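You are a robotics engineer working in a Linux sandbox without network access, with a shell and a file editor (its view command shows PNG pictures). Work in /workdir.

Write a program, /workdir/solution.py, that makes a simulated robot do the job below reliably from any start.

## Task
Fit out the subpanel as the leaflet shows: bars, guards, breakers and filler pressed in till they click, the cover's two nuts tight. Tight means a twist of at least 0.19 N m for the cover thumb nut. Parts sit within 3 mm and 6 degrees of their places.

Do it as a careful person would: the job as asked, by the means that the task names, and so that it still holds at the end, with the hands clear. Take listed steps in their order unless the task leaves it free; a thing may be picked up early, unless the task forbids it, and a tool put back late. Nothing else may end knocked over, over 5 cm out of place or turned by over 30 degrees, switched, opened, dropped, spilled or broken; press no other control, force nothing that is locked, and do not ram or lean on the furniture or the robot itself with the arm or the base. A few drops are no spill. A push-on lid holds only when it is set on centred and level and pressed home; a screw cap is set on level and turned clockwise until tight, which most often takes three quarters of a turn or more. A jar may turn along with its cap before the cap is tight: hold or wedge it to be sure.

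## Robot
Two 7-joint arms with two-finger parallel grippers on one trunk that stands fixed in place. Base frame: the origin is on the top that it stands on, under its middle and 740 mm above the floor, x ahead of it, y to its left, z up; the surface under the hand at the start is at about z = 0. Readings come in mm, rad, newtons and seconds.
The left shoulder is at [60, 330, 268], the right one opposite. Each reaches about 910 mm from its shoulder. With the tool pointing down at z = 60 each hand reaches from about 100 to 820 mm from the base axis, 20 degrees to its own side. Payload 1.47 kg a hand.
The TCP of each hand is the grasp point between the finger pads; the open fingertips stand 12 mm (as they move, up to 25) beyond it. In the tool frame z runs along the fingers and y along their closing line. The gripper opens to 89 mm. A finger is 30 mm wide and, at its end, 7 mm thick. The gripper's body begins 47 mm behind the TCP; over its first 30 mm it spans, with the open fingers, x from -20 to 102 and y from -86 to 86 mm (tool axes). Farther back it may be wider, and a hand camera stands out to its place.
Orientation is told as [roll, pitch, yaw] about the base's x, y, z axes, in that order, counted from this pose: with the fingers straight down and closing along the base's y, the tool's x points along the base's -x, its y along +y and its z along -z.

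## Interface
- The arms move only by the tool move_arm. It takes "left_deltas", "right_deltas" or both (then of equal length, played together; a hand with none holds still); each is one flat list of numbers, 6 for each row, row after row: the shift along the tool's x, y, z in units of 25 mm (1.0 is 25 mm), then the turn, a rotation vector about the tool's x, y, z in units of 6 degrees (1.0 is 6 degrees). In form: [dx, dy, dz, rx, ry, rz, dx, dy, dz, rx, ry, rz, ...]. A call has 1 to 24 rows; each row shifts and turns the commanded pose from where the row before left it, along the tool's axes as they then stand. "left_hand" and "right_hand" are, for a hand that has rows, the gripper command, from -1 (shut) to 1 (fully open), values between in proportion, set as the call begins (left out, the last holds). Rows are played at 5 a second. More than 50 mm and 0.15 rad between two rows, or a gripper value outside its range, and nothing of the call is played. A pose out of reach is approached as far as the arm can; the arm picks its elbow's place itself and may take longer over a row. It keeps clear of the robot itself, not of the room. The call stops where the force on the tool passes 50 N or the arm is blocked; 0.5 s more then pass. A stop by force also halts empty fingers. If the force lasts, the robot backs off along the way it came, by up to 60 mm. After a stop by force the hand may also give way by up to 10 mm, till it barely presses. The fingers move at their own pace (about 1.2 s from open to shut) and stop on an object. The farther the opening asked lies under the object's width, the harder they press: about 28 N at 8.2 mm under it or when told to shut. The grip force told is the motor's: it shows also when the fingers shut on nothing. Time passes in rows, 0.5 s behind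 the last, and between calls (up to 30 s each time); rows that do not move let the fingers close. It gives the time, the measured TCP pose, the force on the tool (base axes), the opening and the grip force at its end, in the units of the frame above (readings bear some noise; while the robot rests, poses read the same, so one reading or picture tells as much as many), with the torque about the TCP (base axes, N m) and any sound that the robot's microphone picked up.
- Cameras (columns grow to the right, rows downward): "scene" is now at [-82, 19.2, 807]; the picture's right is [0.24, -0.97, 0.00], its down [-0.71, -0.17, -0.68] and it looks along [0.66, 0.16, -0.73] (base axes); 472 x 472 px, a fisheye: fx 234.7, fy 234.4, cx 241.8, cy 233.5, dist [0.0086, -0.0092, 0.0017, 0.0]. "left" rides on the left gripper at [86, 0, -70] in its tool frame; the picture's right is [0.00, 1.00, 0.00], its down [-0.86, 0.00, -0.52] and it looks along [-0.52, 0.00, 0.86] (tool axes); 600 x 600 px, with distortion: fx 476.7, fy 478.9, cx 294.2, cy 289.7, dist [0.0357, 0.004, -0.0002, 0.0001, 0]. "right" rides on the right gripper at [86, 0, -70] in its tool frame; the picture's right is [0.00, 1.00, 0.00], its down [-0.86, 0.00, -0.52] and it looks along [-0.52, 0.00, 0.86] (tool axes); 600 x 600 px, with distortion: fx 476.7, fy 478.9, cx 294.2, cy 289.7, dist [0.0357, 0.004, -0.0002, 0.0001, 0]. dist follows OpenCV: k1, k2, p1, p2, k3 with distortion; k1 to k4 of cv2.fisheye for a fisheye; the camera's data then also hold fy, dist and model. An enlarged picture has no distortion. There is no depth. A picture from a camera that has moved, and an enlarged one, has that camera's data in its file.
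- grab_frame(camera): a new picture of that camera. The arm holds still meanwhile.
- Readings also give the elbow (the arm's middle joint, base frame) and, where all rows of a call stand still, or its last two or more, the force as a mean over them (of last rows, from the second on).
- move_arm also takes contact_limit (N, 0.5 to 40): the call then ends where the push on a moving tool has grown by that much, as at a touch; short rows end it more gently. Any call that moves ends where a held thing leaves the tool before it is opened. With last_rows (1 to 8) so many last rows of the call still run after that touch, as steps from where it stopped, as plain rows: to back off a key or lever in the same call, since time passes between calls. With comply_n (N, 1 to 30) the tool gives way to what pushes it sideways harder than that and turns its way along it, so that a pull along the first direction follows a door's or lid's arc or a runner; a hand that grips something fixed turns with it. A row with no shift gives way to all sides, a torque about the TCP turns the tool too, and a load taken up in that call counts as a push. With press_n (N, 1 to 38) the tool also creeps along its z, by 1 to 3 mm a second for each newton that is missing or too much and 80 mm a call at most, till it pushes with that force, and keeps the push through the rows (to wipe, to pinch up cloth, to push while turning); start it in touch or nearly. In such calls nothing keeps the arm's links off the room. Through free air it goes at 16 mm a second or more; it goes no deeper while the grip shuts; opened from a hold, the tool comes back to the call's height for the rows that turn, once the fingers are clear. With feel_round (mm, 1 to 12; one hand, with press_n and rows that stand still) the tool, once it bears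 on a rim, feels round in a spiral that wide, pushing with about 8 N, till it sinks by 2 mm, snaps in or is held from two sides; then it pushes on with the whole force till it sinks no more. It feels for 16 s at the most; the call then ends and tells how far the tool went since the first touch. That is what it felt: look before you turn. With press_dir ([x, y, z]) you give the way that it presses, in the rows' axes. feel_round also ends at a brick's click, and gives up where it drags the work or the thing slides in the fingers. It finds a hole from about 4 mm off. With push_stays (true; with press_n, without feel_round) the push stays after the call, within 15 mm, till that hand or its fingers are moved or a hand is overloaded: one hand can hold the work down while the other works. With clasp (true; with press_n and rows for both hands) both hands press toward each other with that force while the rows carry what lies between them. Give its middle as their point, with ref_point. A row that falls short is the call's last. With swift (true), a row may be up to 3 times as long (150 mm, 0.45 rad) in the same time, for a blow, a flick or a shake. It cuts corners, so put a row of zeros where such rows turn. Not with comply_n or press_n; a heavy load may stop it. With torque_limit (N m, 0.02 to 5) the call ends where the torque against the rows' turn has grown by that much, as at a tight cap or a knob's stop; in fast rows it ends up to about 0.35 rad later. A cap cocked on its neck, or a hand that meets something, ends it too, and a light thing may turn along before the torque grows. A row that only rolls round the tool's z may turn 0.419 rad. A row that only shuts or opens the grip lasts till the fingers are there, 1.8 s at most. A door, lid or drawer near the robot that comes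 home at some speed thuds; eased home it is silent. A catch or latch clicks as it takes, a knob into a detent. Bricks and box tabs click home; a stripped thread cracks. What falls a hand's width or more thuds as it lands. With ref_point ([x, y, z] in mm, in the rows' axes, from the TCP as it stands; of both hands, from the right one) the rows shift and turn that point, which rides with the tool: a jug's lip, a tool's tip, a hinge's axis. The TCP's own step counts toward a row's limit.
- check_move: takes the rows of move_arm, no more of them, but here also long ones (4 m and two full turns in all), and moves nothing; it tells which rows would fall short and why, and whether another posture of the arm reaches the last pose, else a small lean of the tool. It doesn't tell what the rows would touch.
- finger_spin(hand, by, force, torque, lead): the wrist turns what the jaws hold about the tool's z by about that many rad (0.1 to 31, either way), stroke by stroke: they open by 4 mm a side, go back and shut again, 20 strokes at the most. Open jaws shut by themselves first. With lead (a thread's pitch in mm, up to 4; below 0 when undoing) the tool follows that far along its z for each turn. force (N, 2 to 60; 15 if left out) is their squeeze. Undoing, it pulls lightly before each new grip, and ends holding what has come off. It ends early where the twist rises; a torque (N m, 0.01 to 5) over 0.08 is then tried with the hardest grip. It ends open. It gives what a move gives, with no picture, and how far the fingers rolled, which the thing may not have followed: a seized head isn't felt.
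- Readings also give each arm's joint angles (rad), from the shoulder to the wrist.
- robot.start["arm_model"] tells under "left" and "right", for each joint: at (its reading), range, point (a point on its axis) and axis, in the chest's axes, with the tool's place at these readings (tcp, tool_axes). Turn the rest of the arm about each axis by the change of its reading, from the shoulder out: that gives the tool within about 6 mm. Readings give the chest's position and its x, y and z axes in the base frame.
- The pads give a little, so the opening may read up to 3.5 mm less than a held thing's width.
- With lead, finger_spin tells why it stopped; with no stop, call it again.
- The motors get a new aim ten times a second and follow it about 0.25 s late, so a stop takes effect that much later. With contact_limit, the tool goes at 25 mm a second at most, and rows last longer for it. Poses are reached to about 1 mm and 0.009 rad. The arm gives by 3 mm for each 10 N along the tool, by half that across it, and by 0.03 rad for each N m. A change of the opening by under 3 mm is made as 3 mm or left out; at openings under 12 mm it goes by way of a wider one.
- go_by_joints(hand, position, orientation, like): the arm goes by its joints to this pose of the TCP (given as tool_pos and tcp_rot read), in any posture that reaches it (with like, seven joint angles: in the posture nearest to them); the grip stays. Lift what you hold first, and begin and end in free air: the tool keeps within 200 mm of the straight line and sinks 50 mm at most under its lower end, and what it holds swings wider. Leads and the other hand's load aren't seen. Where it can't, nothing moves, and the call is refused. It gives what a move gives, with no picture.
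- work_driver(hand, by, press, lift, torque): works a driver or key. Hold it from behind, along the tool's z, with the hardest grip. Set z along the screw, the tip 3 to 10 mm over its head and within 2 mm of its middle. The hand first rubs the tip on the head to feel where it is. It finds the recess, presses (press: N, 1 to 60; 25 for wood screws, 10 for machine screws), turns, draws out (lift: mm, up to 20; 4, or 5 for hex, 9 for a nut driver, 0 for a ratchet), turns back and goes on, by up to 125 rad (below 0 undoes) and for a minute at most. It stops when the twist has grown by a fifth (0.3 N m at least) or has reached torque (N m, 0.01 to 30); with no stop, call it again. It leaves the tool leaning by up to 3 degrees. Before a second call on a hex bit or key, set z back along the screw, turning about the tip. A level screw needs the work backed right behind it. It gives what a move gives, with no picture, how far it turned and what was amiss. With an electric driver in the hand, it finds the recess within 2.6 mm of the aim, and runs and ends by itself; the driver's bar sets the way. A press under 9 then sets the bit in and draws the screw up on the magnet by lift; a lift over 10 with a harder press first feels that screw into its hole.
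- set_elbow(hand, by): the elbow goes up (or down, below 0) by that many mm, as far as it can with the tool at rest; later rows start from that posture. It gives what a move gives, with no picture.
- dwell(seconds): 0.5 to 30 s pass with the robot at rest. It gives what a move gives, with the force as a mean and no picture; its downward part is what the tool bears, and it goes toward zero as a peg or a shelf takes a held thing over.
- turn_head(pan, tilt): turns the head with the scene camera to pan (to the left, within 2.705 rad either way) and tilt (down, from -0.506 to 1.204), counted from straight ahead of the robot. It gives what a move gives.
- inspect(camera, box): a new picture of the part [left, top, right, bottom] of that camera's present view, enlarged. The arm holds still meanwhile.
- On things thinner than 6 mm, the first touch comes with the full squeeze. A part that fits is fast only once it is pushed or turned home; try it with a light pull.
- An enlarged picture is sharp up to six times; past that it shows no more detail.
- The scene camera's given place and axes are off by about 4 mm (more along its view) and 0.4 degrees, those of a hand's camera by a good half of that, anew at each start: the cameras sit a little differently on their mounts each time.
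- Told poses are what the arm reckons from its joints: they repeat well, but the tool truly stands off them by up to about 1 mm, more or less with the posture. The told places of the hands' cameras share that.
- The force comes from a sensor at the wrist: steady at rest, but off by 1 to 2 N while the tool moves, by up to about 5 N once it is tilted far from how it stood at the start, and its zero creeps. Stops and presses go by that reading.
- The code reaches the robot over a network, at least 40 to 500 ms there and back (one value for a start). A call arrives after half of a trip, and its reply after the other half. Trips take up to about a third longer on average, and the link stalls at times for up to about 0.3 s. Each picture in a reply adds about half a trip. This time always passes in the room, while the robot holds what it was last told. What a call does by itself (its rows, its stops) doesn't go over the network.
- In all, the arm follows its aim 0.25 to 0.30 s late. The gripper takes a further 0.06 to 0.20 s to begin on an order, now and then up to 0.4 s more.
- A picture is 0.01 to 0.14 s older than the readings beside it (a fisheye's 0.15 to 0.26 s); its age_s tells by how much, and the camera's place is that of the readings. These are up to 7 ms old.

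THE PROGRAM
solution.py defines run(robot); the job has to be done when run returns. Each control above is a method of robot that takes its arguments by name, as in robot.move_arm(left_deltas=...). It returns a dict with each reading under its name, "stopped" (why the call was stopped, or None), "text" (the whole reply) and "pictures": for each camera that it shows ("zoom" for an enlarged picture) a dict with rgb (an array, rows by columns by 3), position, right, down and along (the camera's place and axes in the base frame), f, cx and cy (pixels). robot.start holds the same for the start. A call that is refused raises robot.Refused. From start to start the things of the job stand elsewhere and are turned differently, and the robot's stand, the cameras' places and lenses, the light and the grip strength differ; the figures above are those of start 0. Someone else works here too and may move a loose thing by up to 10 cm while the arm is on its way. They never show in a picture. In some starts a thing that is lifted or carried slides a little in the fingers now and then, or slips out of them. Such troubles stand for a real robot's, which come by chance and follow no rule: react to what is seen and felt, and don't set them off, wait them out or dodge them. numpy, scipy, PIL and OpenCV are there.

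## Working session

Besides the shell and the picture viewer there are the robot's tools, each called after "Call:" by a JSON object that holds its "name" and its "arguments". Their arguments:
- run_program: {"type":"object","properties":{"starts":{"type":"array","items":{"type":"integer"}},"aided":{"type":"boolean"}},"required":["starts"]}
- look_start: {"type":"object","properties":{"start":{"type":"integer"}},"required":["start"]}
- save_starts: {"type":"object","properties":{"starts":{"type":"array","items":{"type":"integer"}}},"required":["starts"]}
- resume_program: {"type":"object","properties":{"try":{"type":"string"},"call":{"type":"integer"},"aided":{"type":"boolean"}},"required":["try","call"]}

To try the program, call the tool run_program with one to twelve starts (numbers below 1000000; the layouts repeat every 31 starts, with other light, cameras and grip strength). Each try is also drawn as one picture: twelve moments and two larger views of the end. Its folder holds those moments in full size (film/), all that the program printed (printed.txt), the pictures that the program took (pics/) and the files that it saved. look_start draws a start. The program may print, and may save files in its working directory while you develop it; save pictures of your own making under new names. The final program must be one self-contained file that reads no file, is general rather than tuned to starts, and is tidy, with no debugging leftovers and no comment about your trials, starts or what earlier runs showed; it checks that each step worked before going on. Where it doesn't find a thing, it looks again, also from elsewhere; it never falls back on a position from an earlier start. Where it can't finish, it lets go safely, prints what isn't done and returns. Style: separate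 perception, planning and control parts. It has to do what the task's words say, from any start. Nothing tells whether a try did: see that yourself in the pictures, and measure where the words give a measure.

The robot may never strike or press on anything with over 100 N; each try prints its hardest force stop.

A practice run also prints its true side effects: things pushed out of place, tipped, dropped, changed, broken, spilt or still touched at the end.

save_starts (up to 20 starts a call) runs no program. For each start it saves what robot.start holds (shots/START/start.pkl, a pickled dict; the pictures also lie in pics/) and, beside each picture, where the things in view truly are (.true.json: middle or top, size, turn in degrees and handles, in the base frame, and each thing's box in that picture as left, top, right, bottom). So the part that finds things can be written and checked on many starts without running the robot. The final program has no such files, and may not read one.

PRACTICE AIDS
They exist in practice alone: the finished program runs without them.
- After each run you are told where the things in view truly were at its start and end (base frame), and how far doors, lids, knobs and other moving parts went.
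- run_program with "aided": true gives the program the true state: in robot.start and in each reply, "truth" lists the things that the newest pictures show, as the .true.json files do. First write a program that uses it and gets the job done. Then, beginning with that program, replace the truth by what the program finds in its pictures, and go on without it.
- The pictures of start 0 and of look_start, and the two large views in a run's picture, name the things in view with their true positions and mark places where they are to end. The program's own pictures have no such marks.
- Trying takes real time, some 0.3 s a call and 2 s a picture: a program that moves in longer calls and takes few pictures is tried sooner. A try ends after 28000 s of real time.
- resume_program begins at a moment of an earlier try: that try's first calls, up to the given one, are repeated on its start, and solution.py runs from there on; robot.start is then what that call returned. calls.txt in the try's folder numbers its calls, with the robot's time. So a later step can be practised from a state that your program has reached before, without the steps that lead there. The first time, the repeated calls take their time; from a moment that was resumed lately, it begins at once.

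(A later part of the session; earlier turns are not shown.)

```bash
cd /workdir; wc -l src/*; cat src/f_planner.py
```

```text
   184 src/a_geometry.py
   226 src/b_models.py
   184 src/c_matching.py
   445 src/d_scene.py
   158 src/d_tumbled.py
    77 src/e_kinematics.py
   482 src/f_planner.py
   211 src/g_control.py
   219 src/h_scout.py
   214 src/i_handling.py
   140 src/j_job.py
  2540 total


# =============================================================================
# Planning, part 2: room for the gripper, grips, places to turn a part over, routes
# =============================================================================

Move = namedtuple("Move", "side grip opening goal final")  # goal: the thing's pose when it is let go
Route = namedtuple("Route", "lift waypoints")  # straight up to lift, then by the joints through (pose, joints)

TRUNK = 68  # how near to the axis of an arm's trunk the robot lets a gripper come

# Postures to try, counted from the upright one: with the wrist rolled, with the wrist flipped outward, with the elbow out
POSTURES = np.array([[0] * 7] + [[s * swing, lean, s * roll, fold, s * twist, bend, s * spin] for swing, lean, roll, fold, twist, bend, spin in (
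    (0, 0, 0, 0, 0.9, 0, 0), (0.9, -0.5, -0.7, 0.9, 2.6, -1.65, -2.6), (-0.63, -0.9, 0.9, 0.9, 0.6, 0, -0.54)) for s in (1, -1)])


@functools.cache
def gripper_points(*widths):
    """Points on the fingers, and on the rest of the gripper, at these openings."""
    return (surface([solid for width in widths for solid in fingers(width)], 5),
            surface([solid for width in widths for solid in hand(width)], 12))


@functools.cache
def gripper_hull(width):
    """Fewer points, for the room that the robot keeps round its gripper."""
    return surface(fingers(width) + hand(max(width, 55)), 22)


@functools.cache
def skin(kind, spacing=10):
    return surface(kind.shape.solids, spacing)


def swept(load):
    """Points in the tool's frame that a held thing may take up if it turns a little between the pads."""
    return np.vstack([apply(about_pads(turn(Y, angle)) @ load.pose, skin(load.kind)) for angle in (-0.22, 0, 0.22)])


def backed_off(tools, height):
    """Tool poses drawn back along the pads till they are so much higher: straight up, where the fingers close level."""
    tools = np.array(tools, float)
    way = Z - tools[..., 2:3, 1] * tools[..., :3, 1]
    tools[..., :3, 3] += height * way / np.maximum(way[..., 2:], 0.1)
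    return tools


class Relief:
    """The height of whatever stands on each cell of the table."""

    def __init__(self, world, but=None):
        self.height = np.zeros(world.clear.shape, np.float32)
        layers = []
        for thing in world.things:
            for solid in thing.kind.bulk if thing is not but else ():
                corners = apply(thing.pose, solid)
                top = corners[:, 2].max()
                if thing.kind in (LEAFLET, MAST):  # these slant
                    cloud = (corners[:, None] + np.linspace(0, 1, 60)[:, None, None, None] * (corners - corners[:, None])).reshape(-1, 3)
                    layers += [(z, cloud[cloud[:, 2] > z - 15]) for z in np.arange(top, 0, -15)]
                else:
                    layers.append((top, corners))
        for top, corners in sorted(layers, key=first):
            stamp(self.height, corners, float(top))
        for area, patch in blobs(world.strange):
            if area > 25000:  # something large, which may reach on beyond the mat that was seen
                patch = patch | (cv2.distanceTransform(np.uint8(~patch), cv2.DIST_L2, 3) * CELL < 120) & ~world.inland & ~world.clear
            self.height[patch] = np.maximum(self.height[patch], 280 if area > 25000 else 100 if area > 6000 else 75 if area > 900 else 20)
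        self.widened = {}

    def over(self, points, margin):
        """How high each point is over everything within margin mm of it sideways."""
        if margin not in self.widened:
            self.widened[margin] = widen(self.height, margin / CELL)
        return points[..., 2] - self.widened[margin][cells(points)]

    def admits(self, tools, widths, sideways=2, below=2):
        """For each tool pose: whether the gripper, at these openings, keeps so far beside or over everything."""
        free = np.ones(len(tools), bool)
        for stride in (16, 1):
            for points, more in zip(gripper_points(*widths), (0, 4)):
                for some in np.array_split(np.nonzero(free)[0], 1 + free.sum() // (400 * stride)):
                    free[some] = self.over(apply_each(tools[some], points[::stride]), sideways + more).min(1) > below + more
        return free

    def lets_in(self, tools, widths, sideways):
        """For each tool pose: whether the gripper has room there and on its way in."""
        free = self.admits(tools, widths, sideways, min(2, sideways + 1))
        for height in (10, 25, 45):
            some = free & (np.abs(tools[:, 2, 1]) > 0.1)
            free[some] = self.admits(backed_off(tools[some], height), widths[1:], sideways)
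        return free


@functools.lru_cache(1)
def all_grips(kind):
    """Every way to pinch such a thing: arrays of tool poses, widths, firmness and a number for each direction."""
    tools, widths, firmness = [], [], []
    weight = np.average([solid.mean(0) for solid in kind.shape.solids], 0, [ConvexHull(solid).volume for solid in kind.shape.solids])
    for (axis, solid), angle in itertools.product(kind.pinches, np.arange(48) * 7.5 * DEG):
        low, high, across = solid.min(0), solid.max(0), np.eye(3)[axis]
        middle, width = (low + high) / 2, high[axis] - low[axis]
        if width > WIDEST - 10:
            continue
        face = np.stack(np.meshgrid(*[[0] if k == axis else np.arange(-half + 1.5, half - 1, 1.5)
                                      for k, half in enumerate((high - low) / 2)]), -1).reshape(-1, 3)
        ahead = apply(turn(across, angle), np.roll(across, 1))
        aside = np.cross(across, ahead)
        u, v, centre = face @ aside, face @ ahead, (weight - middle) @ np.transpose([aside, ahead])
        offsets, depths = np.arange(-45, 46, 2.5), v.min() + np.arange(3, 36, 1.5)
        beside, within = (np.abs(u - offsets[:, None]) < PAD - 1) * 1.0, (v < depths[:, None]).T * 1.0
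        count = np.maximum(beside @ within, 1e-3)
        lever = np.hypot(beside * u @ within / count - centre[0], beside * v @ within / count - centre[1])
        firm = np.log(np.minimum(count * 2.25, 300) / 300) - lever / 80
        proud = skin(kind, 2) - middle  # what stands out over the faces has to stay clear of the fingers
        proud = proud[np.abs(proud @ across) > width / 2 + 1]
        clash = (np.abs(proud @ aside - offsets[:, None]) < PAD + 2.5) * 1.0 @ ((proud @ ahead)[:, None] < depths + 2.5)
        i, j = np.nonzero((count > min(18, 0.5 * len(face))) & (clash == 0))
        for s in SIDES:
            some = np.tile(pose(rotation=np.transpose([s * aside, s * across, ahead])), (len(i), 1, 1)).astype(np.float32)
            some[:, :3, 3] = middle + offsets[i, None] * aside + (depths[j, None] - fingertip(width)) * ahead
            tools.append(some)
            widths.append(np.full(len(i), width))
            firmness.append(firm[i, j])
    if kind is NUT:  # it can be pinched from any side
        rolls = np.float32(kind.twins[:18:3])
        tools, widths, firmness = [roll @ some for roll in rolls for some in tools], widths * len(rolls), firmness * len(rolls)
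    family = [np.full(len(some), number) for number, some in enumerate(tools)]
    return [np.concatenate(values) for values in (tools, widths, firmness, family)]


def lowest_point(T, grips, widths):
    """How high over the table the gripper's lowest corner is, for grips on a thing in this pose."""
    heights = np.zeros(len(grips))
    for width in np.unique(widths):
        corners = np.vstack(fingers(width) + [solid + (0, 0, 3) for solid in hand(min(width + 14, WIDEST))])
        up = T[2] @ grips[widths == width]
        heights[widths == width] = (up[:, :3] @ corners[ConvexHull(corners).vertices].T).min(1) + up[:, 3]
    return heights


def aloft(T, grip):
    """A held thing's pose on the table, raised as far as the gripper needs to keep off the table."""
    return raised(T, max(0, 2.6 - lowest_point(T, grip.tool[None], np.array([grip.width]))[0]))


def grip_number(kind, number):
    tools, widths, _, _ = all_grips(kind)
    return Grip(pose(tools[number, :3, 3], Rotation.from_matrix(tools[number, :3, :3]).as_matrix()), float(widths[number]))


@functools.cache
def fits_round(kind, up, number, opening):
    """Whether the open gripper slides in past a thing that lies with this side up."""
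    tool = grip_number(kind, number).tool
    outside, up = apply(tool, np.vstack(gripper_points(opening))), unit(up - (up @ tool[:3, 1]) * tool[:3, 1])
    outside = outside[norm(np.cross(outside - kind.middle, up)) < kind.radius + 5]
    return not kind.shape.hides(1e5 * up, outside, min(2, (opening - grip_number(kind, number).width) / 4)).any()


def halfway(a, b):
    """A posture about halfway between two, if possible one in which the wrist isn't straight."""
    return max((a + share * (b - a) for share in (0.5, 0.38, 0.62, 0.25, 0.75)), key=lambda joints: min(abs(joints[5]), 0.2))


def wander(a, b, free, allowed):
    """A path between two postures by way of random ones, grown from both ends; or None."""
    rng, trees = np.random.default_rng(0), ([[a]], [[b]])
    for k in range(800):
        mine, theirs = trees[k % 2], trees[1 - k % 2]
        path = mine[rng.integers(len(mine))]
        via = path[-1] + rng.normal(0, 0.3, 7)
        if allowed(via) and free(path[-1], via):
            mine.append(path + [via])
            other = min(theirs, key=lambda branch: norm(branch[-1] - via))
            if free(via, other[-1]):
                rest, path = (mine[-1] + other[::-1])[::-1 if k % 2 else 1], [a]
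                while len(rest) > 1:  # leave out what isn't needed
                    rest = rest[next((n for n in range(len(rest) - 1, 1, -1) if free(rest[0], rest[n])), 1):]
                    path.append(rest[0])
                return path
    return None


class Planner:
    def __init__(self, start, world):
        self.world, self.arms = world, {side: Kinematics(start, side) for side in ("left", "right")}
        self.refused = []  # (side, tool pose) that the robot would not or could not take

    # ---- reach

    def link_room(self, side, joints, relief):
        """How far the forearm and the wrist could sink."""
        forearm, wrist = self.arms[side].spine(joints)
        return np.minimum(relief.over(forearm, 56).min(1) - 62, relief.over(wrist, 46).min(1) - 52)

    def self_room(self, side, joints, width):
        """How far the forearm, the wrist and the gripper keep from the mast and from the trunks of both arms."""
        arm, other = self.arms[side], next(arm for name, arm in self.arms.items() if name != side)
        tools, pivots, axes = arm.forward(joints)
        shoulder = (pivots[:, 1] - 50 * axes[:, 1])[:, None]  # the housing that stands out beside the upper arm
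        room = []
        for points, radius in ((np.hstack(arm.spine(joints)), 50), (apply_each(tools, gripper_hull(width)), 0)):
            mast = np.hypot(points[..., 0] + (points[..., 2] - 85) / 9, points[..., 1]) - 40
            trunk = norm(points[..., :2] - other.base) - np.interp(points[..., 2] + radius, (150, 200), (TRUNK, 105))
            own = np.hypot(norm(points[..., :2] - arm.base), np.maximum(0, points[..., 2] - 268)) - (54 if radius else TRUNK)
            room.append(np.min([mast, trunk, own, norm(points - shoulder) - (56 if radius else 72)], (0, 2)) - radius)
        return np.minimum(*room)

    def off_trunks(self, tools, width):
        """How much nearer to the arms' trunks the robot would let the gripper come."""
        room = np.full(len(tools), np.inf)
        for arm in self.arms.values():
            near = norm(tools[:, :2, 3] - arm.base) < 250
            room[near] = norm(apply_each(tools[near], gripper_hull(width))[..., :2] - arm.base).min(1) - TRUNK
        return room

    def reach(self, side, tools, relief, width, rise=70):
        """Joint angles for tool poses, and how awkward each is: infinite if the arm can't go there and rise from there."""
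        arm, tools = self.arms[side], np.reshape(tools, (-1, 4, 4))
        best, least = np.zeros((len(tools), 7)), np.full(len(tools), np.inf)
        radius = norm(tools[:, :2, 3] - 150 * tools[:, :2, 2] - arm.base)
        for change in POSTURES:
            flipped = abs(change[4]) > 2
            todo = np.nonzero((least > 1.0) & (radius < 290) if flipped else np.isinf(least) & (radius < 760))[0]
            if not len(todo):
                continue
            joints, low_ok = arm.solve(tools[todo], wrap(arm.upright_posture(tools[todo]) + change), 30, not change[2])
            above, high_ok = arm.solve(raised(tools[todo], rise), joints, 8, False)
            spare = np.minimum(*(np.minimum(q - arm.low, arm.high - q).min(1) for q in (joints, above)))
            bent = np.minimum(np.abs(joints[:, 5]), np.abs(above[:, 5]))
            room = np.minimum(self.self_room(side, joints, width), self.self_room(side, above, width))
            good = low_ok & high_ok & (np.abs(above - joints).max(1) < 0.8) & (spare > 0.005)
            good &= (room > 0) & (self.link_room(side, joints, relief) > 0) & (np.abs(joints[:, 2]) < 1.4) & (joints[:, 1] > -1.15)
            cost = 3 * np.maximum(0, [0.4 - bent, 0.3 - spare, 0.9 - joints[:, 3], 0.5 - room / 60]).sum(0) + 0.4 * flipped
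            better = good & (cost < least[todo])
            best[todo[better]], least[todo[better]] = joints[better], cost[better]
        strikes = np.zeros(len(tools))
        for T in [T for other, T in self.refused if other == side]:
            apart, turned = norm(tools[:, :3, 3] - T[:3, 3]), np.abs(tools[:, :3, :3] - T[:3, :3]).max(1)
            least[(apart < (40 if norm(T[:2, 3] - arm.base) > 200 else 4)) & (turned.max(1) < 0.1)] = np.inf
            strikes += (apart < 40) * np.maximum(0, 1 - turned[:, 2] / 0.4)  # the same posture but for the hand's roll
        return best, np.where(strikes < 2.5, least + strikes, np.inf)

    def viewpoints(self, side, point, distance, joints, tilts=(0.0, 0.35, 0.6)):
        """Tool poses from which the hand's camera looks at a point, the handiest first."""
        relief, tools, costs = Relief(self.world), [], []
        for tilt, yaw in itertools.product(tilts, np.arange(12) * 30 * DEG):
            tool = hanging((0, 0, 0), yaw, 0.5434 - tilt)
            camera = tool @ CAMERA
            tools.append(pose(point - distance * camera[:3, 2] - camera[:3, 3]) @ tool)
            costs.append(2 * (tilt - tilts[0]) ** 2)
        tools = np.array(tools)
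        postures, awkward = self.reach(side, tools, relief, WIDEST, 20)
        costs = costs + awkward + 0.1 * norm(postures - joints)
        eyes = (tools @ CAMERA)[:, None, :3, 3]
        in_sight = relief.over(point + np.linspace(0.3, 1, 30)[:, None] * (eyes - point), 30).min(1) > 0
< truncated 89 characters >np.inf)
        return [tools[k] for k in np.argsort(costs) if np.isfinite(costs[k])]

    def nearest_sides(self, point):
        return sorted(self.arms, key=lambda side: norm(point[:2] - self.arms[side].base) - 250 * (side == "left"))

    def handy_sides(self):
        """The arms that can work in the box without stretching."""
        box = self.world.box.middle
        best, other = self.nearest_sides(box)
        return (best, other) if norm(box[:2] - self.arms[other].base) < 600 else (best,)

    # ---- routes

    def shaft(self, side, tool, joints, width):
        """The poses straight over this one that the arm can rise through, with their joint angles."""
        tools = np.array([raised(tool, by) for by in range(0, 400, 10)])
        postures, ok = self.arms[side].solve(tools, joints, 14, False)
        room = self.self_room(side, postures, width)
        ok &= (room > min(0, room[0]) - 1) & (np.abs(np.diff(postures, axis=0, prepend=postures[:1])).max(1) < 0.25)
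        return list(zip(tools, postures))[:1 + np.cumprod(ok[1:]).sum()]

    def stages(self, side, a, b):
        """Cuts a move by the joints into pieces that keep the tool near a straight line; gives their ends."""
        path = self.arms[side].forward(np.linspace(a, b, 9))[0][:, :3, 3]
        straight = norm(path - np.linspace(path[0], path[-1], 9)).max() < 120 and path[:, 2].min() > path[(0, -1), 2].min() - 25
        if straight and np.abs(b - a)[:6].max() < 1.5:
            return [b]
        return self.stages(side, a, halfway(a, b)) + self.stages(side, halfway(a, b), b)

    def route(self, side, tool, joints, goal, width, load=None, may_rise=True):
        """A way from a pose to somewhere straight over the goal; load: a held thing, with its pose in the tool's frame."""
        relief, arm, width = Relief(self.world), self.arms[side], 5 * round(width / 5)
        cloud = np.vstack(gripper_points(min(width + 4, WIDEST)) + ((swept(load),) if load else ()))

        def headroom(postures):
            points = apply_each(arm.forward(postures)[0], cloud)
            return np.min([relief.over(points, 14).min(1) - 15, self.link_room(side, postures, relief) - 5,
                           self.self_room(side, postures, width) - 10], 0)

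        def free(a, b):
            room = headroom(np.linspace(a, b, 4 + int(np.abs(b - a).max() / 0.05)))
            return room.min() >= min(0, room[0], room[-1]) - 1

        def lifted(shaft, height):
            points = apply(shaft[0][0], cloud)
            by = max(height - points[:, 2].min(), min(130 - points[:, 2].min(), 20 - relief.over(points, 14).min()))
            return shaft[int(np.clip(math.ceil(by / 10), 0, len(shaft) - 1))]

        targets = [target[0] for target, awkward in (self.reach(side, goal, relief, width, rise) for rise in (70, 20)) if np.isfinite(awkward[0])]
        if not targets:
            return None
        up, down = self.shaft(side, tool, joints, width)[:None if may_rise else 1], self.shaft(side, goal, targets[0], width)

        def along(path, start, end):
            stages = [stage for p, q in zip(path, path[1:]) for stage in self.stages(side, p, q)]
            return Route(start, list(zip(list(arm.forward(stages)[0][:-1]) + [end], stages)))

        for height in (80, 125, 180, 250, 320):
            (start, a), (end, b) = lifted(up, height), lifted(down, height)
            in_turn = [np.where(np.repeat(order, (1, 5, 1)), a, b) for order in itertools.product((0, 1), repeat=3)][1:-1]
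            drawn_in = [np.array([(1 - share) * a[0] + share * b[0], shoulder, 0, elbow, 0, 1.0, (1 - roll) * a[6] + roll * b[6]])
                        for shoulder, elbow in ((0.0, 2.0), (-0.3, 2.0), (0.1, 1.5)) for share, roll in ((0.5, 0.5), (0, 0), (1, 1), (0, 1), (1, 0))]
            vias = np.array(in_turn * bool(load) + drawn_in)
            roomy = (headroom(vias) > min(0, *headroom([a, b])) - 1) & (height > 80)
            for path in [[a, b]] + [[a, via, b] for via in vias[roomy]]:
                if all(free(p, q) for p, q in zip(path, path[1:])):
                    return along(path, start, end)
        (start, a), (end, b) = lifted(up, 180), lifted(down, 180)
        path = wander(a, b, free, lambda via: abs(via[5]) > 0.35 and (via > arm.low).all() and (via < arm.high).all() and headroom(via)[0] > 10)
        return path and along(path, start, end)

    # ---- moves

    def final_moves(self, kind, T, step, relief):
        """Grips that take a part from where it lies straight to its seat, the best first."""
        seat, found = self.world.box.pose @ step.seat, []
        twins = kind.twins[:len(kind.twins) // 2] if kind is NUT else kind.twins
        grips = [(twin, grip, number) for number, grip in enumerate(step.grips) for twin in twins]
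        picks = np.array([T @ twin @ grip.tool for twin, grip, _ in grips])
        sets = np.array([seat @ grip.tool for grip in step.grips])
        width, upright = step.grips[0].width, (picks[:, 2, 2] < 0.01) & (np.abs(picks[:, 2, 1]) < 0.75)
        crowded = relief.over(apply_each(sets, gripper_points(width)[1]), 4).min(1) < 2
        for extra, side in itertools.product((14, 8), self.handy_sides()):
            opening = max(width + extra, 18)
            usable = np.nonzero(relief.lets_in(picks, (width, opening), 4 if extra > 8 else 2) & upright)[0]
            if len(usable):
                before, pick_cost = self.reach(side, picks[usable], relief, opening)
                after, set_cost = self.reach(side, sets, relief, width + 6)
                for k, posture, cost in zip(usable, before, pick_cost):
                    twin, grip, number = grips[k]
                    cost += set_cost[number] + 0.08 * norm(after[number] - posture) + norm(grip.tool[:2, 3]) / 40
                    if np.isfinite(cost) and not crowded[number]:
                        move = Move(side, Grip(twin @ grip.tool, width), opening, seat @ inverse(twin), True)
                        found.append((cost + (extra < 14) + 0.5 * (side == "right"), move))
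        return [move for _, move in sorted(found, key=first)]

    def pickable(self, kind, T, rest, relief, sides, each=1):
        """(cost, side, grip, opening) for grips that can take a thing where it lies and set it down in this rest.

        So many grips are tried from each direction; with more than one, also tight ones and those that let go just over the mat.
        """
        tools, widths, firmness, family = all_grips(kind)
        at_pick, at_rest = T[2] @ tools, rest[2] @ tools
        keep = np.nonzero((at_pick[:, 2] < 0.01) & (at_rest[:, 2] < 0.01) & (np.abs(at_pick[:, 1]) < 0.75) & (np.abs(at_rest[:, 1]) < 0.1))[0]
        before, after = (lowest_point(P, tools[keep], widths[keep]) for P in (T, rest))
        usable = (before > 2.5) & (after > 2.5) if each == 1 else (before > 1.5) & (after > -10)
        keep, spare = keep[usable], np.minimum(before, after)[usable]
        costs = -firmness[keep] - 0.05 * np.minimum(spare, 8) + 0.2 * np.maximum(0, 2.5 - spare)
        costs += 0.25 * (2 + at_pick[keep, 2] + at_rest[keep, 2]) ** 2 + at_pick[keep, 1] ** 2
        order = np.argsort(costs)
        if each == 1:
            order = order[np.unique(np.column_stack([family[keep[order]], np.floor(tools[keep[order], :3, 3] / 5)]), axis=0, return_index=True)[1]]
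        keep, costs, options = keep[order], costs[order], []
        ups, served = [tuple(P[2, :3].round(2)) for P in (T, rest)], Counter()
        for width, extra in itertools.product(np.unique(widths[keep]).tolist(), (14, 8) if each == 1 else (14, 8, 5)):
            opening, found = min(width + extra, WIDEST), []
            some = np.nonzero((widths[keep] == width) & ~np.isin(family[keep], [n for n in served if served[n] == each]))[0]
            some = some[relief.lets_in(T @ tools[keep[some]], (width, opening), 2 * (extra // 6))]
            aside = self.off_trunks(T @ tools[keep[some]], opening)
            some, cost = some[aside > 0], (costs[some] + np.maximum(0, 1 - aside / 15) + 0.4 * (extra < 14) + (extra < 8))[aside > 0]
            tries = Counter()
            for k in np.argsort(cost):
                number = keep[some[k]]
                tries[family[number]] += 1
                if served[family[number]] < each and tries[family[number]] < 25 and all(fits_round(kind, up, number, opening) for up in ups):
                    served[family[number]] += 1
                    found.append((cost[k], grip_number(kind, number)))
            for side in sides if found else ():
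                _, awkward = self.reach(side, [T @ grip.tool for _, grip in found], relief, opening)
                options += [(cost + 0.5 * more + 0.6 * (side == "right"), side, grip, opening)
                            for (cost, grip), more in zip(found, awkward) if np.isfinite(more)]
        return sorted(options, key=first)

    def places(self, side, kind, rest, grip, opening, near, relief):
        """Poses in this rest, on bare mat, in which the held thing can be set down; the best first."""
        world, base = self.world, self.arms[side].base
        held = aloft(rest, grip) @ grip.tool
        footprint = norm(apply(rest, kind.shape.corners)[:, :2]).max()
        bare = (world.clear | (relief.height == 0) & ~world.strange & (norm(CELLS - near[:2]) < kind.radius)) & (relief.height == 0)
        free = cv2.distanceTransform((widen(widen(bare, 2), -2) & world.table).astype(np.uint8), cv2.DIST_L2, 5)[::8, ::8] * CELL - footprint
        spots = np.dstack([CELLS[::8, ::8], np.zeros(free.shape)])
        distance = norm(spots[..., :2] - base)
        usable = (free > 15) & (distance > 220) & (distance < 720) & (spots[..., 0] > 120) & world.station(spots)
        usable &= widen(world.table, -(footprint + 35) / CELL)[::8, ::8] > 0
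        spots, free, distance = spots[usable], free[usable], distance[usable]
        costs = (norm(spots - near) + norm(spots - world.box.pose[:3, 3])) / 700
        costs += np.maximum(0, [(45 - free) / 30, (distance - 600) / 150, (300 - distance) / 100, (280 - spots[:, 0]) / 120]).sum(0)
        yaws = np.arange(24) * 15 * DEG
        costs = costs[:, None] + np.zeros(len(yaws))
        if held[2, 2] > -0.75:  # a tool that lies nearly level has to point away from the shoulder
            turned = np.abs(wrap(heading(held[:3, 2]) + yaws - np.arctan2(*(spots[:, :2] - base).T[::-1])[:, None]))
            costs += np.where((turned < 110 * DEG) & (distance[:, None] > 330), np.maximum(0, 520 - distance[:, None]) / 150, np.inf)
        order = np.argsort(costs, None)[:np.isfinite(costs).sum()]
        for batch in np.array_split(order, 1 + len(order) // 500) if len(order) else ():
            i, j = np.unravel_index(batch, costs.shape)
            frames = np.array([flat(*spots[a, :2], yaws[b]) for a, b in zip(i, j)])
            roomy = np.nonzero(relief.admits(frames @ held, (grip.width, opening), 8))[0]
            if len(roomy):
                _, awkward = self.reach(side, frames[roomy] @ held, relief, opening)
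                for k in np.argsort(costs[i, j][roomy] + awkward)[:np.isfinite(awkward).sum()]:
                    yield frames[roomy[k]] @ rest

    def moves(self, thing, step):
        """First moves of the ways to bring a part to its seat, the shortest ways first."""
        kind, relief = thing.kind, Relief(self.world, thing)
        rests = {tuple((rest @ twin)[2, :3].round(2)): (number, rest @ twin)
                 for number, rest in enumerate(kind.rests) for twin in kind.twins[::-(-len(kind.twins) // 4)]}.values()
        failures = Counter()  # how often a rest has led nowhere with so many moves left

        @functools.cache
        def options(key, each):
            T, sides = np.reshape(key, (4, 4)), self.handy_sides() if each == 1 else self.arms
            found = [(cost + 0.3 * (number > 0) + 0.3 * (number == kind.rest_of(T)), number, rest, *way)
                     for number, rest in rests for cost, *way in self.pickable(kind, T, rest, relief, sides, each)[:6]]
            return sorted(found, key=first)

        def search(T, left, each):
            if not left:
                yield from self.final_moves(kind, T, step, relief)
                return
            patience = 24 if left == 1 else 3
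            for _, number, rest, side, grip, opening in options(tuple(T.flat), each):
                tried, places = [], self.places(side, kind, rest, grip, opening, apply(T, kind.middle), relief)
                for goal in places if failures[number, left] < patience else ():
                    if failures[number, left] >= patience or len(tried) >= patience / 2:
                        break
                    if all(norm(goal[:3, 3] - other[:3, 3]) > 80 or np.abs(goal - other)[:3, :3].max() > 0.4 for other in tried):
                        tried.append(goal)
                        if next(search(goal, left - 1, each), None):
                            yield Move(side, grip, opening, goal, False)
                        else:
                            failures[number, left] += 1

        for each, detours in ((1, 0), (1, 1), (1, 2), (1, 3), (8, 1), (8, 2), (8, 3)):
            failures.clear()
            yield from search(thing.pose, detours, each)

    def finishing_move(self, step):
        """The move that only makes fast a part which already sits on its seat, or None."""
        seat, relief = self.world.box.pose @ step.seat, Relief(self.world)
        for side in self.handy_sides():
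            _, awkward = self.reach(side, [raised(seat @ grip.tool, 25) for grip in step.grips], relief, 20)
            if np.isfinite(awkward.min()):
                grip = step.grips[awkward.argmin()]
                return Move(side, grip, grip.width + 8, seat, True)
        return None

    def moves_away(self, thing, point):
        """Moves that take a part, as it lies, out of the way of a point."""
        kind, relief = thing.kind, Relief(self.world, thing)
        rest = kind.grounded(thing.pose)
        for _, side, grip, opening in self.pickable(kind, thing.pose, rest, relief, self.handy_sides())[:4]:
            goal = next((T for T in self.places(side, kind, rest, grip, opening, thing.middle, relief) if norm(T[:3, 3] - point) > 190), None)
            if goal is not None:
                yield Move(side, grip, opening, goal, False)

    def choices(self, things, step):
        """(part, move) for first moves with one of these parts; then for moves that clear the room round the first."""
        for thing in things:
            yield from ((thing, move) for move in self.moves(thing, step))
        point = things[0].middle
        for other in sorted(self.world.things, key=lambda other: norm(other.middle - point)):
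            if other.loose and other is not things[0] and norm(other.middle - point) < other.kind.radius + 70:
                yield from ((other, move) for move in self.moves_away(other, point))
```

```bash
cd /workdir; cat src/g_control.py src/e_kinematics.py
```

```text
# =============================================================================
# Control: the arms' moves, grips and pictures
# =============================================================================


GIVE, SKEW = 0.55, 0.35  # how far the arm gives, in mm for each newton, and what share of that it goes astray


class Setback(Exception):
    """Something went otherwise than planned; where is the spot that needs a new look, if any."""

    def __init__(self, reason, where=None):
        super().__init__(reason)
        self.where = where


class Obstacle(Setback):
    """The arm or the tool met something on its way."""


class Arm:
    def __init__(self, robot, side):
        self.robot, self.side = robot, side
        self.mount, self.calibrated = np.eye(4), False
        self.base = np.array(robot.start["arm_model"][side]["point"][0][:2])
        self.clicked, self.tare = False, np.zeros(3)
        self._note(robot.start)
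        self.aim = self.tool  # the commanded pose, from which the rows of a move count

    def _note(self, reply):
        def reading(name):
            return reply[f"{self.side}_{name}"]
        self.tool = tool_pose(reading("tool_pos"), reading("tcp_rot"))
        self.joints, self.width = np.array(reading("joint angles")), reading("width")
        self.force, self.torque = np.array(reading("ft_force")), np.array(reading("torque"))
        self.stopped, self.text = reply["stopped"] or "", reply["text"]
        self.clicked |= "snap" in str(reply.get("heard"))

    def _call(self, control, **arguments):
        try:
            reply = getattr(self.robot, control)(**arguments)
        except self.robot.Refused as refusal:
            self.stopped = ""
            raise Setback(f"the robot refused a move: {refusal}") from None
        self._note(reply)
        return reply

    def _play(self, rows, width=None, **options):
        if width is not None:
            options[f"{self.side}_hand"] = float(np.clip(2 * width / WIDEST - 1, -1, 1))
        options = {name: value for name, value in options.items() if value is not None}
        self._call("move_arm", **{f"{self.side}_deltas": np.ravel(rows).tolist()}, **options)

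    def _rows(self, goal, step, swing=0.1):
        """Rows that lead straight to a pose."""
        change = inverse(self.aim) @ goal
        twist = rotvec(change)
        count = max(1, math.ceil(max(norm(change[:3, 3]) / step, norm(twist) / swing)))
        return [[*Rotation.from_rotvec(-twist * k / count).apply(change[:3, 3] / count / 25), *(twist / count / (6 * DEG))]
                for k in range(count)]

    def _check_arrival(self, goal, push=0.0):
        miss = norm(self.tool[:3, 3] - goal[:3, 3]) - GIVE * push
        self.aim = goal if miss < 3 and not self.stopped else self.tool
        if self.stopped:
            raise (Setback if "left the tool" in self.stopped else Obstacle)(self.stopped, self.tool[:3, 3])
        if miss > 8:
            raise Obstacle(f"a move fell short by {miss:.0f} mm")

    def _verdict(self, goal):
        try:
            return self.robot.check_move(**{f"{self.side}_deltas": np.ravel(self._rows(goal, 100, 0.5)).tolist()})["text"]
        except self.robot.Refused:
            return ""

    def can_reach(self, goal):
        """Whether the robot would go straight to this pose."""
        return "every row is in reach" in self._verdict(goal)

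    def can_take(self, goal):
        """Whether the robot has any posture for this pose."""
        return "no clear posture" not in self._verdict(goal)

    def line(self, goal, step=25.0, touch=None):
        """Goes straight to a pose. With touch, it stops where it meets so many newtons, and tells whether it did."""
        rows, before = self._rows(goal, step), self.force
        for k in range(0, len(rows), 24):
            self._play(rows[k:k + 24], contact_limit=touch)
            if self.stopped:
                break
        if touch and "as much as was asked" in self.stopped:
            way = unit(goal[:3, 3] - self.aim[:3, 3])
            self.aim = pose(self.aim[:3, 3] + way * (way @ (self.tool[:3, 3] - self.aim[:3, 3])), goal[:3, :3])
            return True
        self._check_arrival(goal, norm(self.force - before) if touch else 0)
        return False

    def rise(self, by, **options):
        return self.line(raised(self.aim, by), **options)

    def sink(self, goal):
        """Sinks through what should be free air."""
        start = self.aim
        if self.line(goal, 5, 8):
            self.line(pose(30 * unit(start[:3, 3] - goal[:3, 3])) @ self.aim)
            raise Obstacle("something is in the way", goal[:3, 3])

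    def swing(self, goal, joints):
        """Goes by the joints to a pose, in the posture nearest to these angles."""
        self._call("go_by_joints", hand=self.side, position=goal[:3, 3].tolist(), orientation=tool_angles(goal), like=joints.tolist())
        self._check_arrival(goal)

    def grip(self, width):
        self._play([[0] * 6], width)

    def settle(self, goal):
        """Goes to a pose, and makes up for what the readings show it to be off sideways."""
        self.line(goal)
        for _ in range(2):
            miss = (goal - self.tool)[:2, 3]
            if norm(miss) > 0.3:
                self.line(shift(*miss) @ self.aim)

    def press(self, forces):
        """Leans on what the tool touches with each of these forces in turn, straight down, till it clicks."""
        outward = np.append(unit(self.tool[:2, 3] - self.base), 0)
        give = GIVE * (np.eye(3) + SKEW * (np.outer(outward, Z) + np.outer(Z, outward)))
        for force in forces:
            if not self.clicked:
                goal = pose(-give @ (force * Z - self.force + self.tare)) @ self.aim
                self._play(self._rows(goal, 3))
                self.aim = self.tool if self.stopped else goal
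        relaxed = pose(self.tool[:3, 3], self.aim[:3, :3])
        self._play(self._rows(relaxed, 10))
        self.aim = self.tool if self.stopped else relaxed

    def touch(self, goal, step, force):
        """Goes slowly toward a pose till it meets something; tells whether it did."""
        self.tare = self.force
        return self.line(goal, step, force)

    def spin(self, by, **options):
        """Turns what is between the fingers; tells how far."""
        reply = self._call("finger_spin", hand=self.side, by=by, **options)
        self.aim = self.tool
        return reply["fingers rolled"]

    def picture(self, box=(5, 5, 595, 595)):
        reply = self.robot.inspect(camera=self.side, box=[int(value) for value in box])
        self.clicked |= "snap" in str(reply.get("heard"))
        return View(reply["pictures"]["zoom"], self.side, self.mount)


class Body:
    """Both arms, moved one at a time along planned routes."""

    def __init__(self, robot, planner):
        self.planner, self.arms = planner, {side: Arm(robot, side) for side in planner.arms}
        self.load = None  # a thing in the working hand, with its pose in the tool's frame

    def parking(self, side):
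        base = self.planner.arms[side].base
        return hanging((base[0], base[1] + math.copysign(500, base[1]), 380), math.copysign(math.pi / 2, base[1]))

    def park(self, arm):
        if norm(arm.tool[:3, 3] - self.parking(arm.side)[:3, 3]) > 30:
            self.planner.refused[:] = [entry for entry in self.planner.refused if entry[1][2, 3] < 370]
            self.travel(arm, self.parking(arm.side))

    def use(self, side):
        """This arm, with the other out of its way."""
        for arm in self.arms.values():
            if arm.side != side:
                self.park(arm)
        return self.arms[side]

    def swing(self, arm, goal, joints, cuts=4):
        """Goes by the joints to a pose; where the robot finds no way there, in shorter stages."""
        try:
            arm.swing(goal, joints)
        except Setback as setback:
            if "no way" not in str(setback) or not cuts:
                raise
            via = halfway(arm.joints, joints)
            self.swing(arm, self.planner.arms[arm.side].forward(via)[0][0], via, cuts - 1)
            self.swing(arm, goal, joints, cuts - 1)

    def travel(self, arm, goal, width=None, may_rise=True):
        """Brings the tool to a free place straight over a pose that it can reach from there, with the fingers at this opening."""
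        route = self.planner.route(arm.side, arm.aim, arm.joints, goal, width or arm.width, self.load, may_rise)
        if route and route.lift[2, 3] > arm.aim[2, 3] + 1:
            try:
                arm.line(route.lift)
            except Setback:
                if arm.stopped:
                    raise
                return self.travel(arm, goal, width, False)
        try:
            if route is None:
                raise Setback("there is no route")
            if width and abs(width - arm.width) > 3:
                arm.grip(width)
            for waypoint in route.waypoints:
                self.swing(arm, *waypoint)
            if arm.aim[2, 3] > goal[2, 3] + 1 and not arm.can_reach(goal):
                raise Setback("a pose is out of reach")
        except Setback as setback:
            if setback.where is None:
                self.planner.refused.append((arm.side, goal))
            raise

# =============================================================================
# Planning, part 1: the arms' kinematics
# =============================================================================

FINGERS_DOWN = np.diag([-1.0, 1.0, -1.0])  # the tool's axes at zero roll, pitch and yaw


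def tool_pose(position, angles):
    return pose(position, Rotation.from_euler("xyz", angles).as_matrix() @ FINGERS_DOWN)


def tool_angles(T):
    R = T[:3, :3] @ FINGERS_DOWN
    yaw = math.atan2(R[1, 0], R[0, 0])
    rest = flat(0, 0, -yaw)[:3, :3] @ R
    return [math.atan2(-rest[1, 2], rest[1, 1]), math.atan2(-rest[2, 0], rest[0, 0]), yaw]


class Kinematics:
    def __init__(self, start, side):
        model, chest = start["arm_model"][side], np.array(start["chest position"])
        self.zero = np.array(model["at"])
        self.low, self.high = np.array(model["range"]).T + [[0.06], [-0.06]]
        self.points, self.axes = np.array(model["point"]) + chest, unit(np.array(model["axis"]))
        self.tool = pose(np.array(model["tcp"]) + chest, Rotation.from_matrix(np.transpose(model["tool_axes"])).as_matrix())
        self.base, self.sense = self.points[0, :2], np.sign(self.axes[0, 2])
        self.cross = np.array([np.cross(np.eye(3), axis) for axis in self.axes])

    def forward(self, joints):
        """Tool poses, and each joint's point and axis, for rows of joint angles."""
        angles = np.atleast_2d(joints) - self.zero
        rotation, offset = np.tile(np.eye(3), (len(angles), 1, 1)), np.zeros((len(angles), 3))
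        points, axes = [], []
        for angle, point, axis, cross in zip(angles.T[..., None, None], self.points, self.axes, self.cross):
            points.append(rotation @ point + offset)
            axes.append(rotation @ axis)
            rotation = rotation @ (np.eye(3) + np.sin(angle) * cross + (1 - np.cos(angle)) * (cross @ cross))
            offset = points[-1] - rotation @ point
        tools = np.tile(np.eye(4), (len(angles), 1, 1))
        tools[:, :3, :3], tools[:, :3, 3] = rotation @ self.tool[:3, :3], rotation @ self.tool[:3, 3] + offset
        return tools, np.stack(points, 1), np.stack(axes, 1)

    def spine(self, joints):
        """Points along the middle of the forearm, and of the wrist."""
        tools, points, axes = self.forward(joints)
        back = axes[:, 4] * np.sign(((points[:, 3] - points[:, 4]) * axes[:, 4]).sum(1))[:, None]
        bulge = np.array([(0, 45), (60, 50), (120, 30)]) @ np.stack([back, axes[:, 5]], 1)  # the forearm bends round the wrist
        return (points[:, 4, None] + np.hstack([np.arange(0, 301, 50)[:, None] * back[:, None], bulge]),
                tools[:, None, :3, 3] - np.arange(165, 260, 45)[:, None] * tools[:, None, :3, 2])

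    def upright_posture(self, goals):
        """A first guess with the elbow up and the arm in one plane."""
        wrist = goals[:, :2, 3] - 250 * goals[:, :2, 2] - self.base
        swing = np.arctan2(wrist[:, 1], wrist[:, 0])
        yaw = np.arctan2(goals[:, 1, 0] + goals[:, 0, 1], goals[:, 0, 0] - goals[:, 1, 1])
        joints = np.tile([0, 0.2, 0, 1.9, 0, 1.05, 0], (len(goals), 1))
        joints[:, 0], joints[:, 6] = self.sense * swing, -self.sense * wrap(yaw - swing)
        return joints

    def solve(self, goals, seeds=None, rounds=40, elbow_up=True):
        """Joint angles for tool poses, and whether they reach them."""
        goals = np.reshape(goals, (-1, 4, 4))
        joints = self.upright_posture(goals) if seeds is None else np.broadcast_to(seeds, (len(goals), 7))
        for left in range(rounds, -1, -1):
            tools, points, axes = self.forward(joints)
            twist = Rotation.from_matrix(goals[:, :3, :3] @ tools[:, :3, :3].transpose(0, 2, 1)).as_rotvec()
            error = np.hstack([(goals[:, :3, 3] - tools[:, :3, 3]) / 300, twist])
            if not left:
                return joints, norm(error) < 0.002
            slopes = np.concatenate([np.cross(axes, tools[:, None, :3, 3] - points) / 300, axes], 2)
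            solver = slopes @ np.linalg.inv(slopes.transpose(0, 2, 1) @ slopes + 1e-3 * np.eye(6))
            drift = joints * [0, 0, -0.4, 0, 0, 0, 0] * (elbow_up and left > 8)
            step = drift + np.einsum("nij,nj->ni", solver, error - np.einsum("nij,ni->nj", slopes, drift))
            step *= np.minimum(1, 0.35 / np.maximum(np.abs(step).max(1, keepdims=True), 1e-9))
            joints = np.clip(joints + step, self.low, self.high)
```

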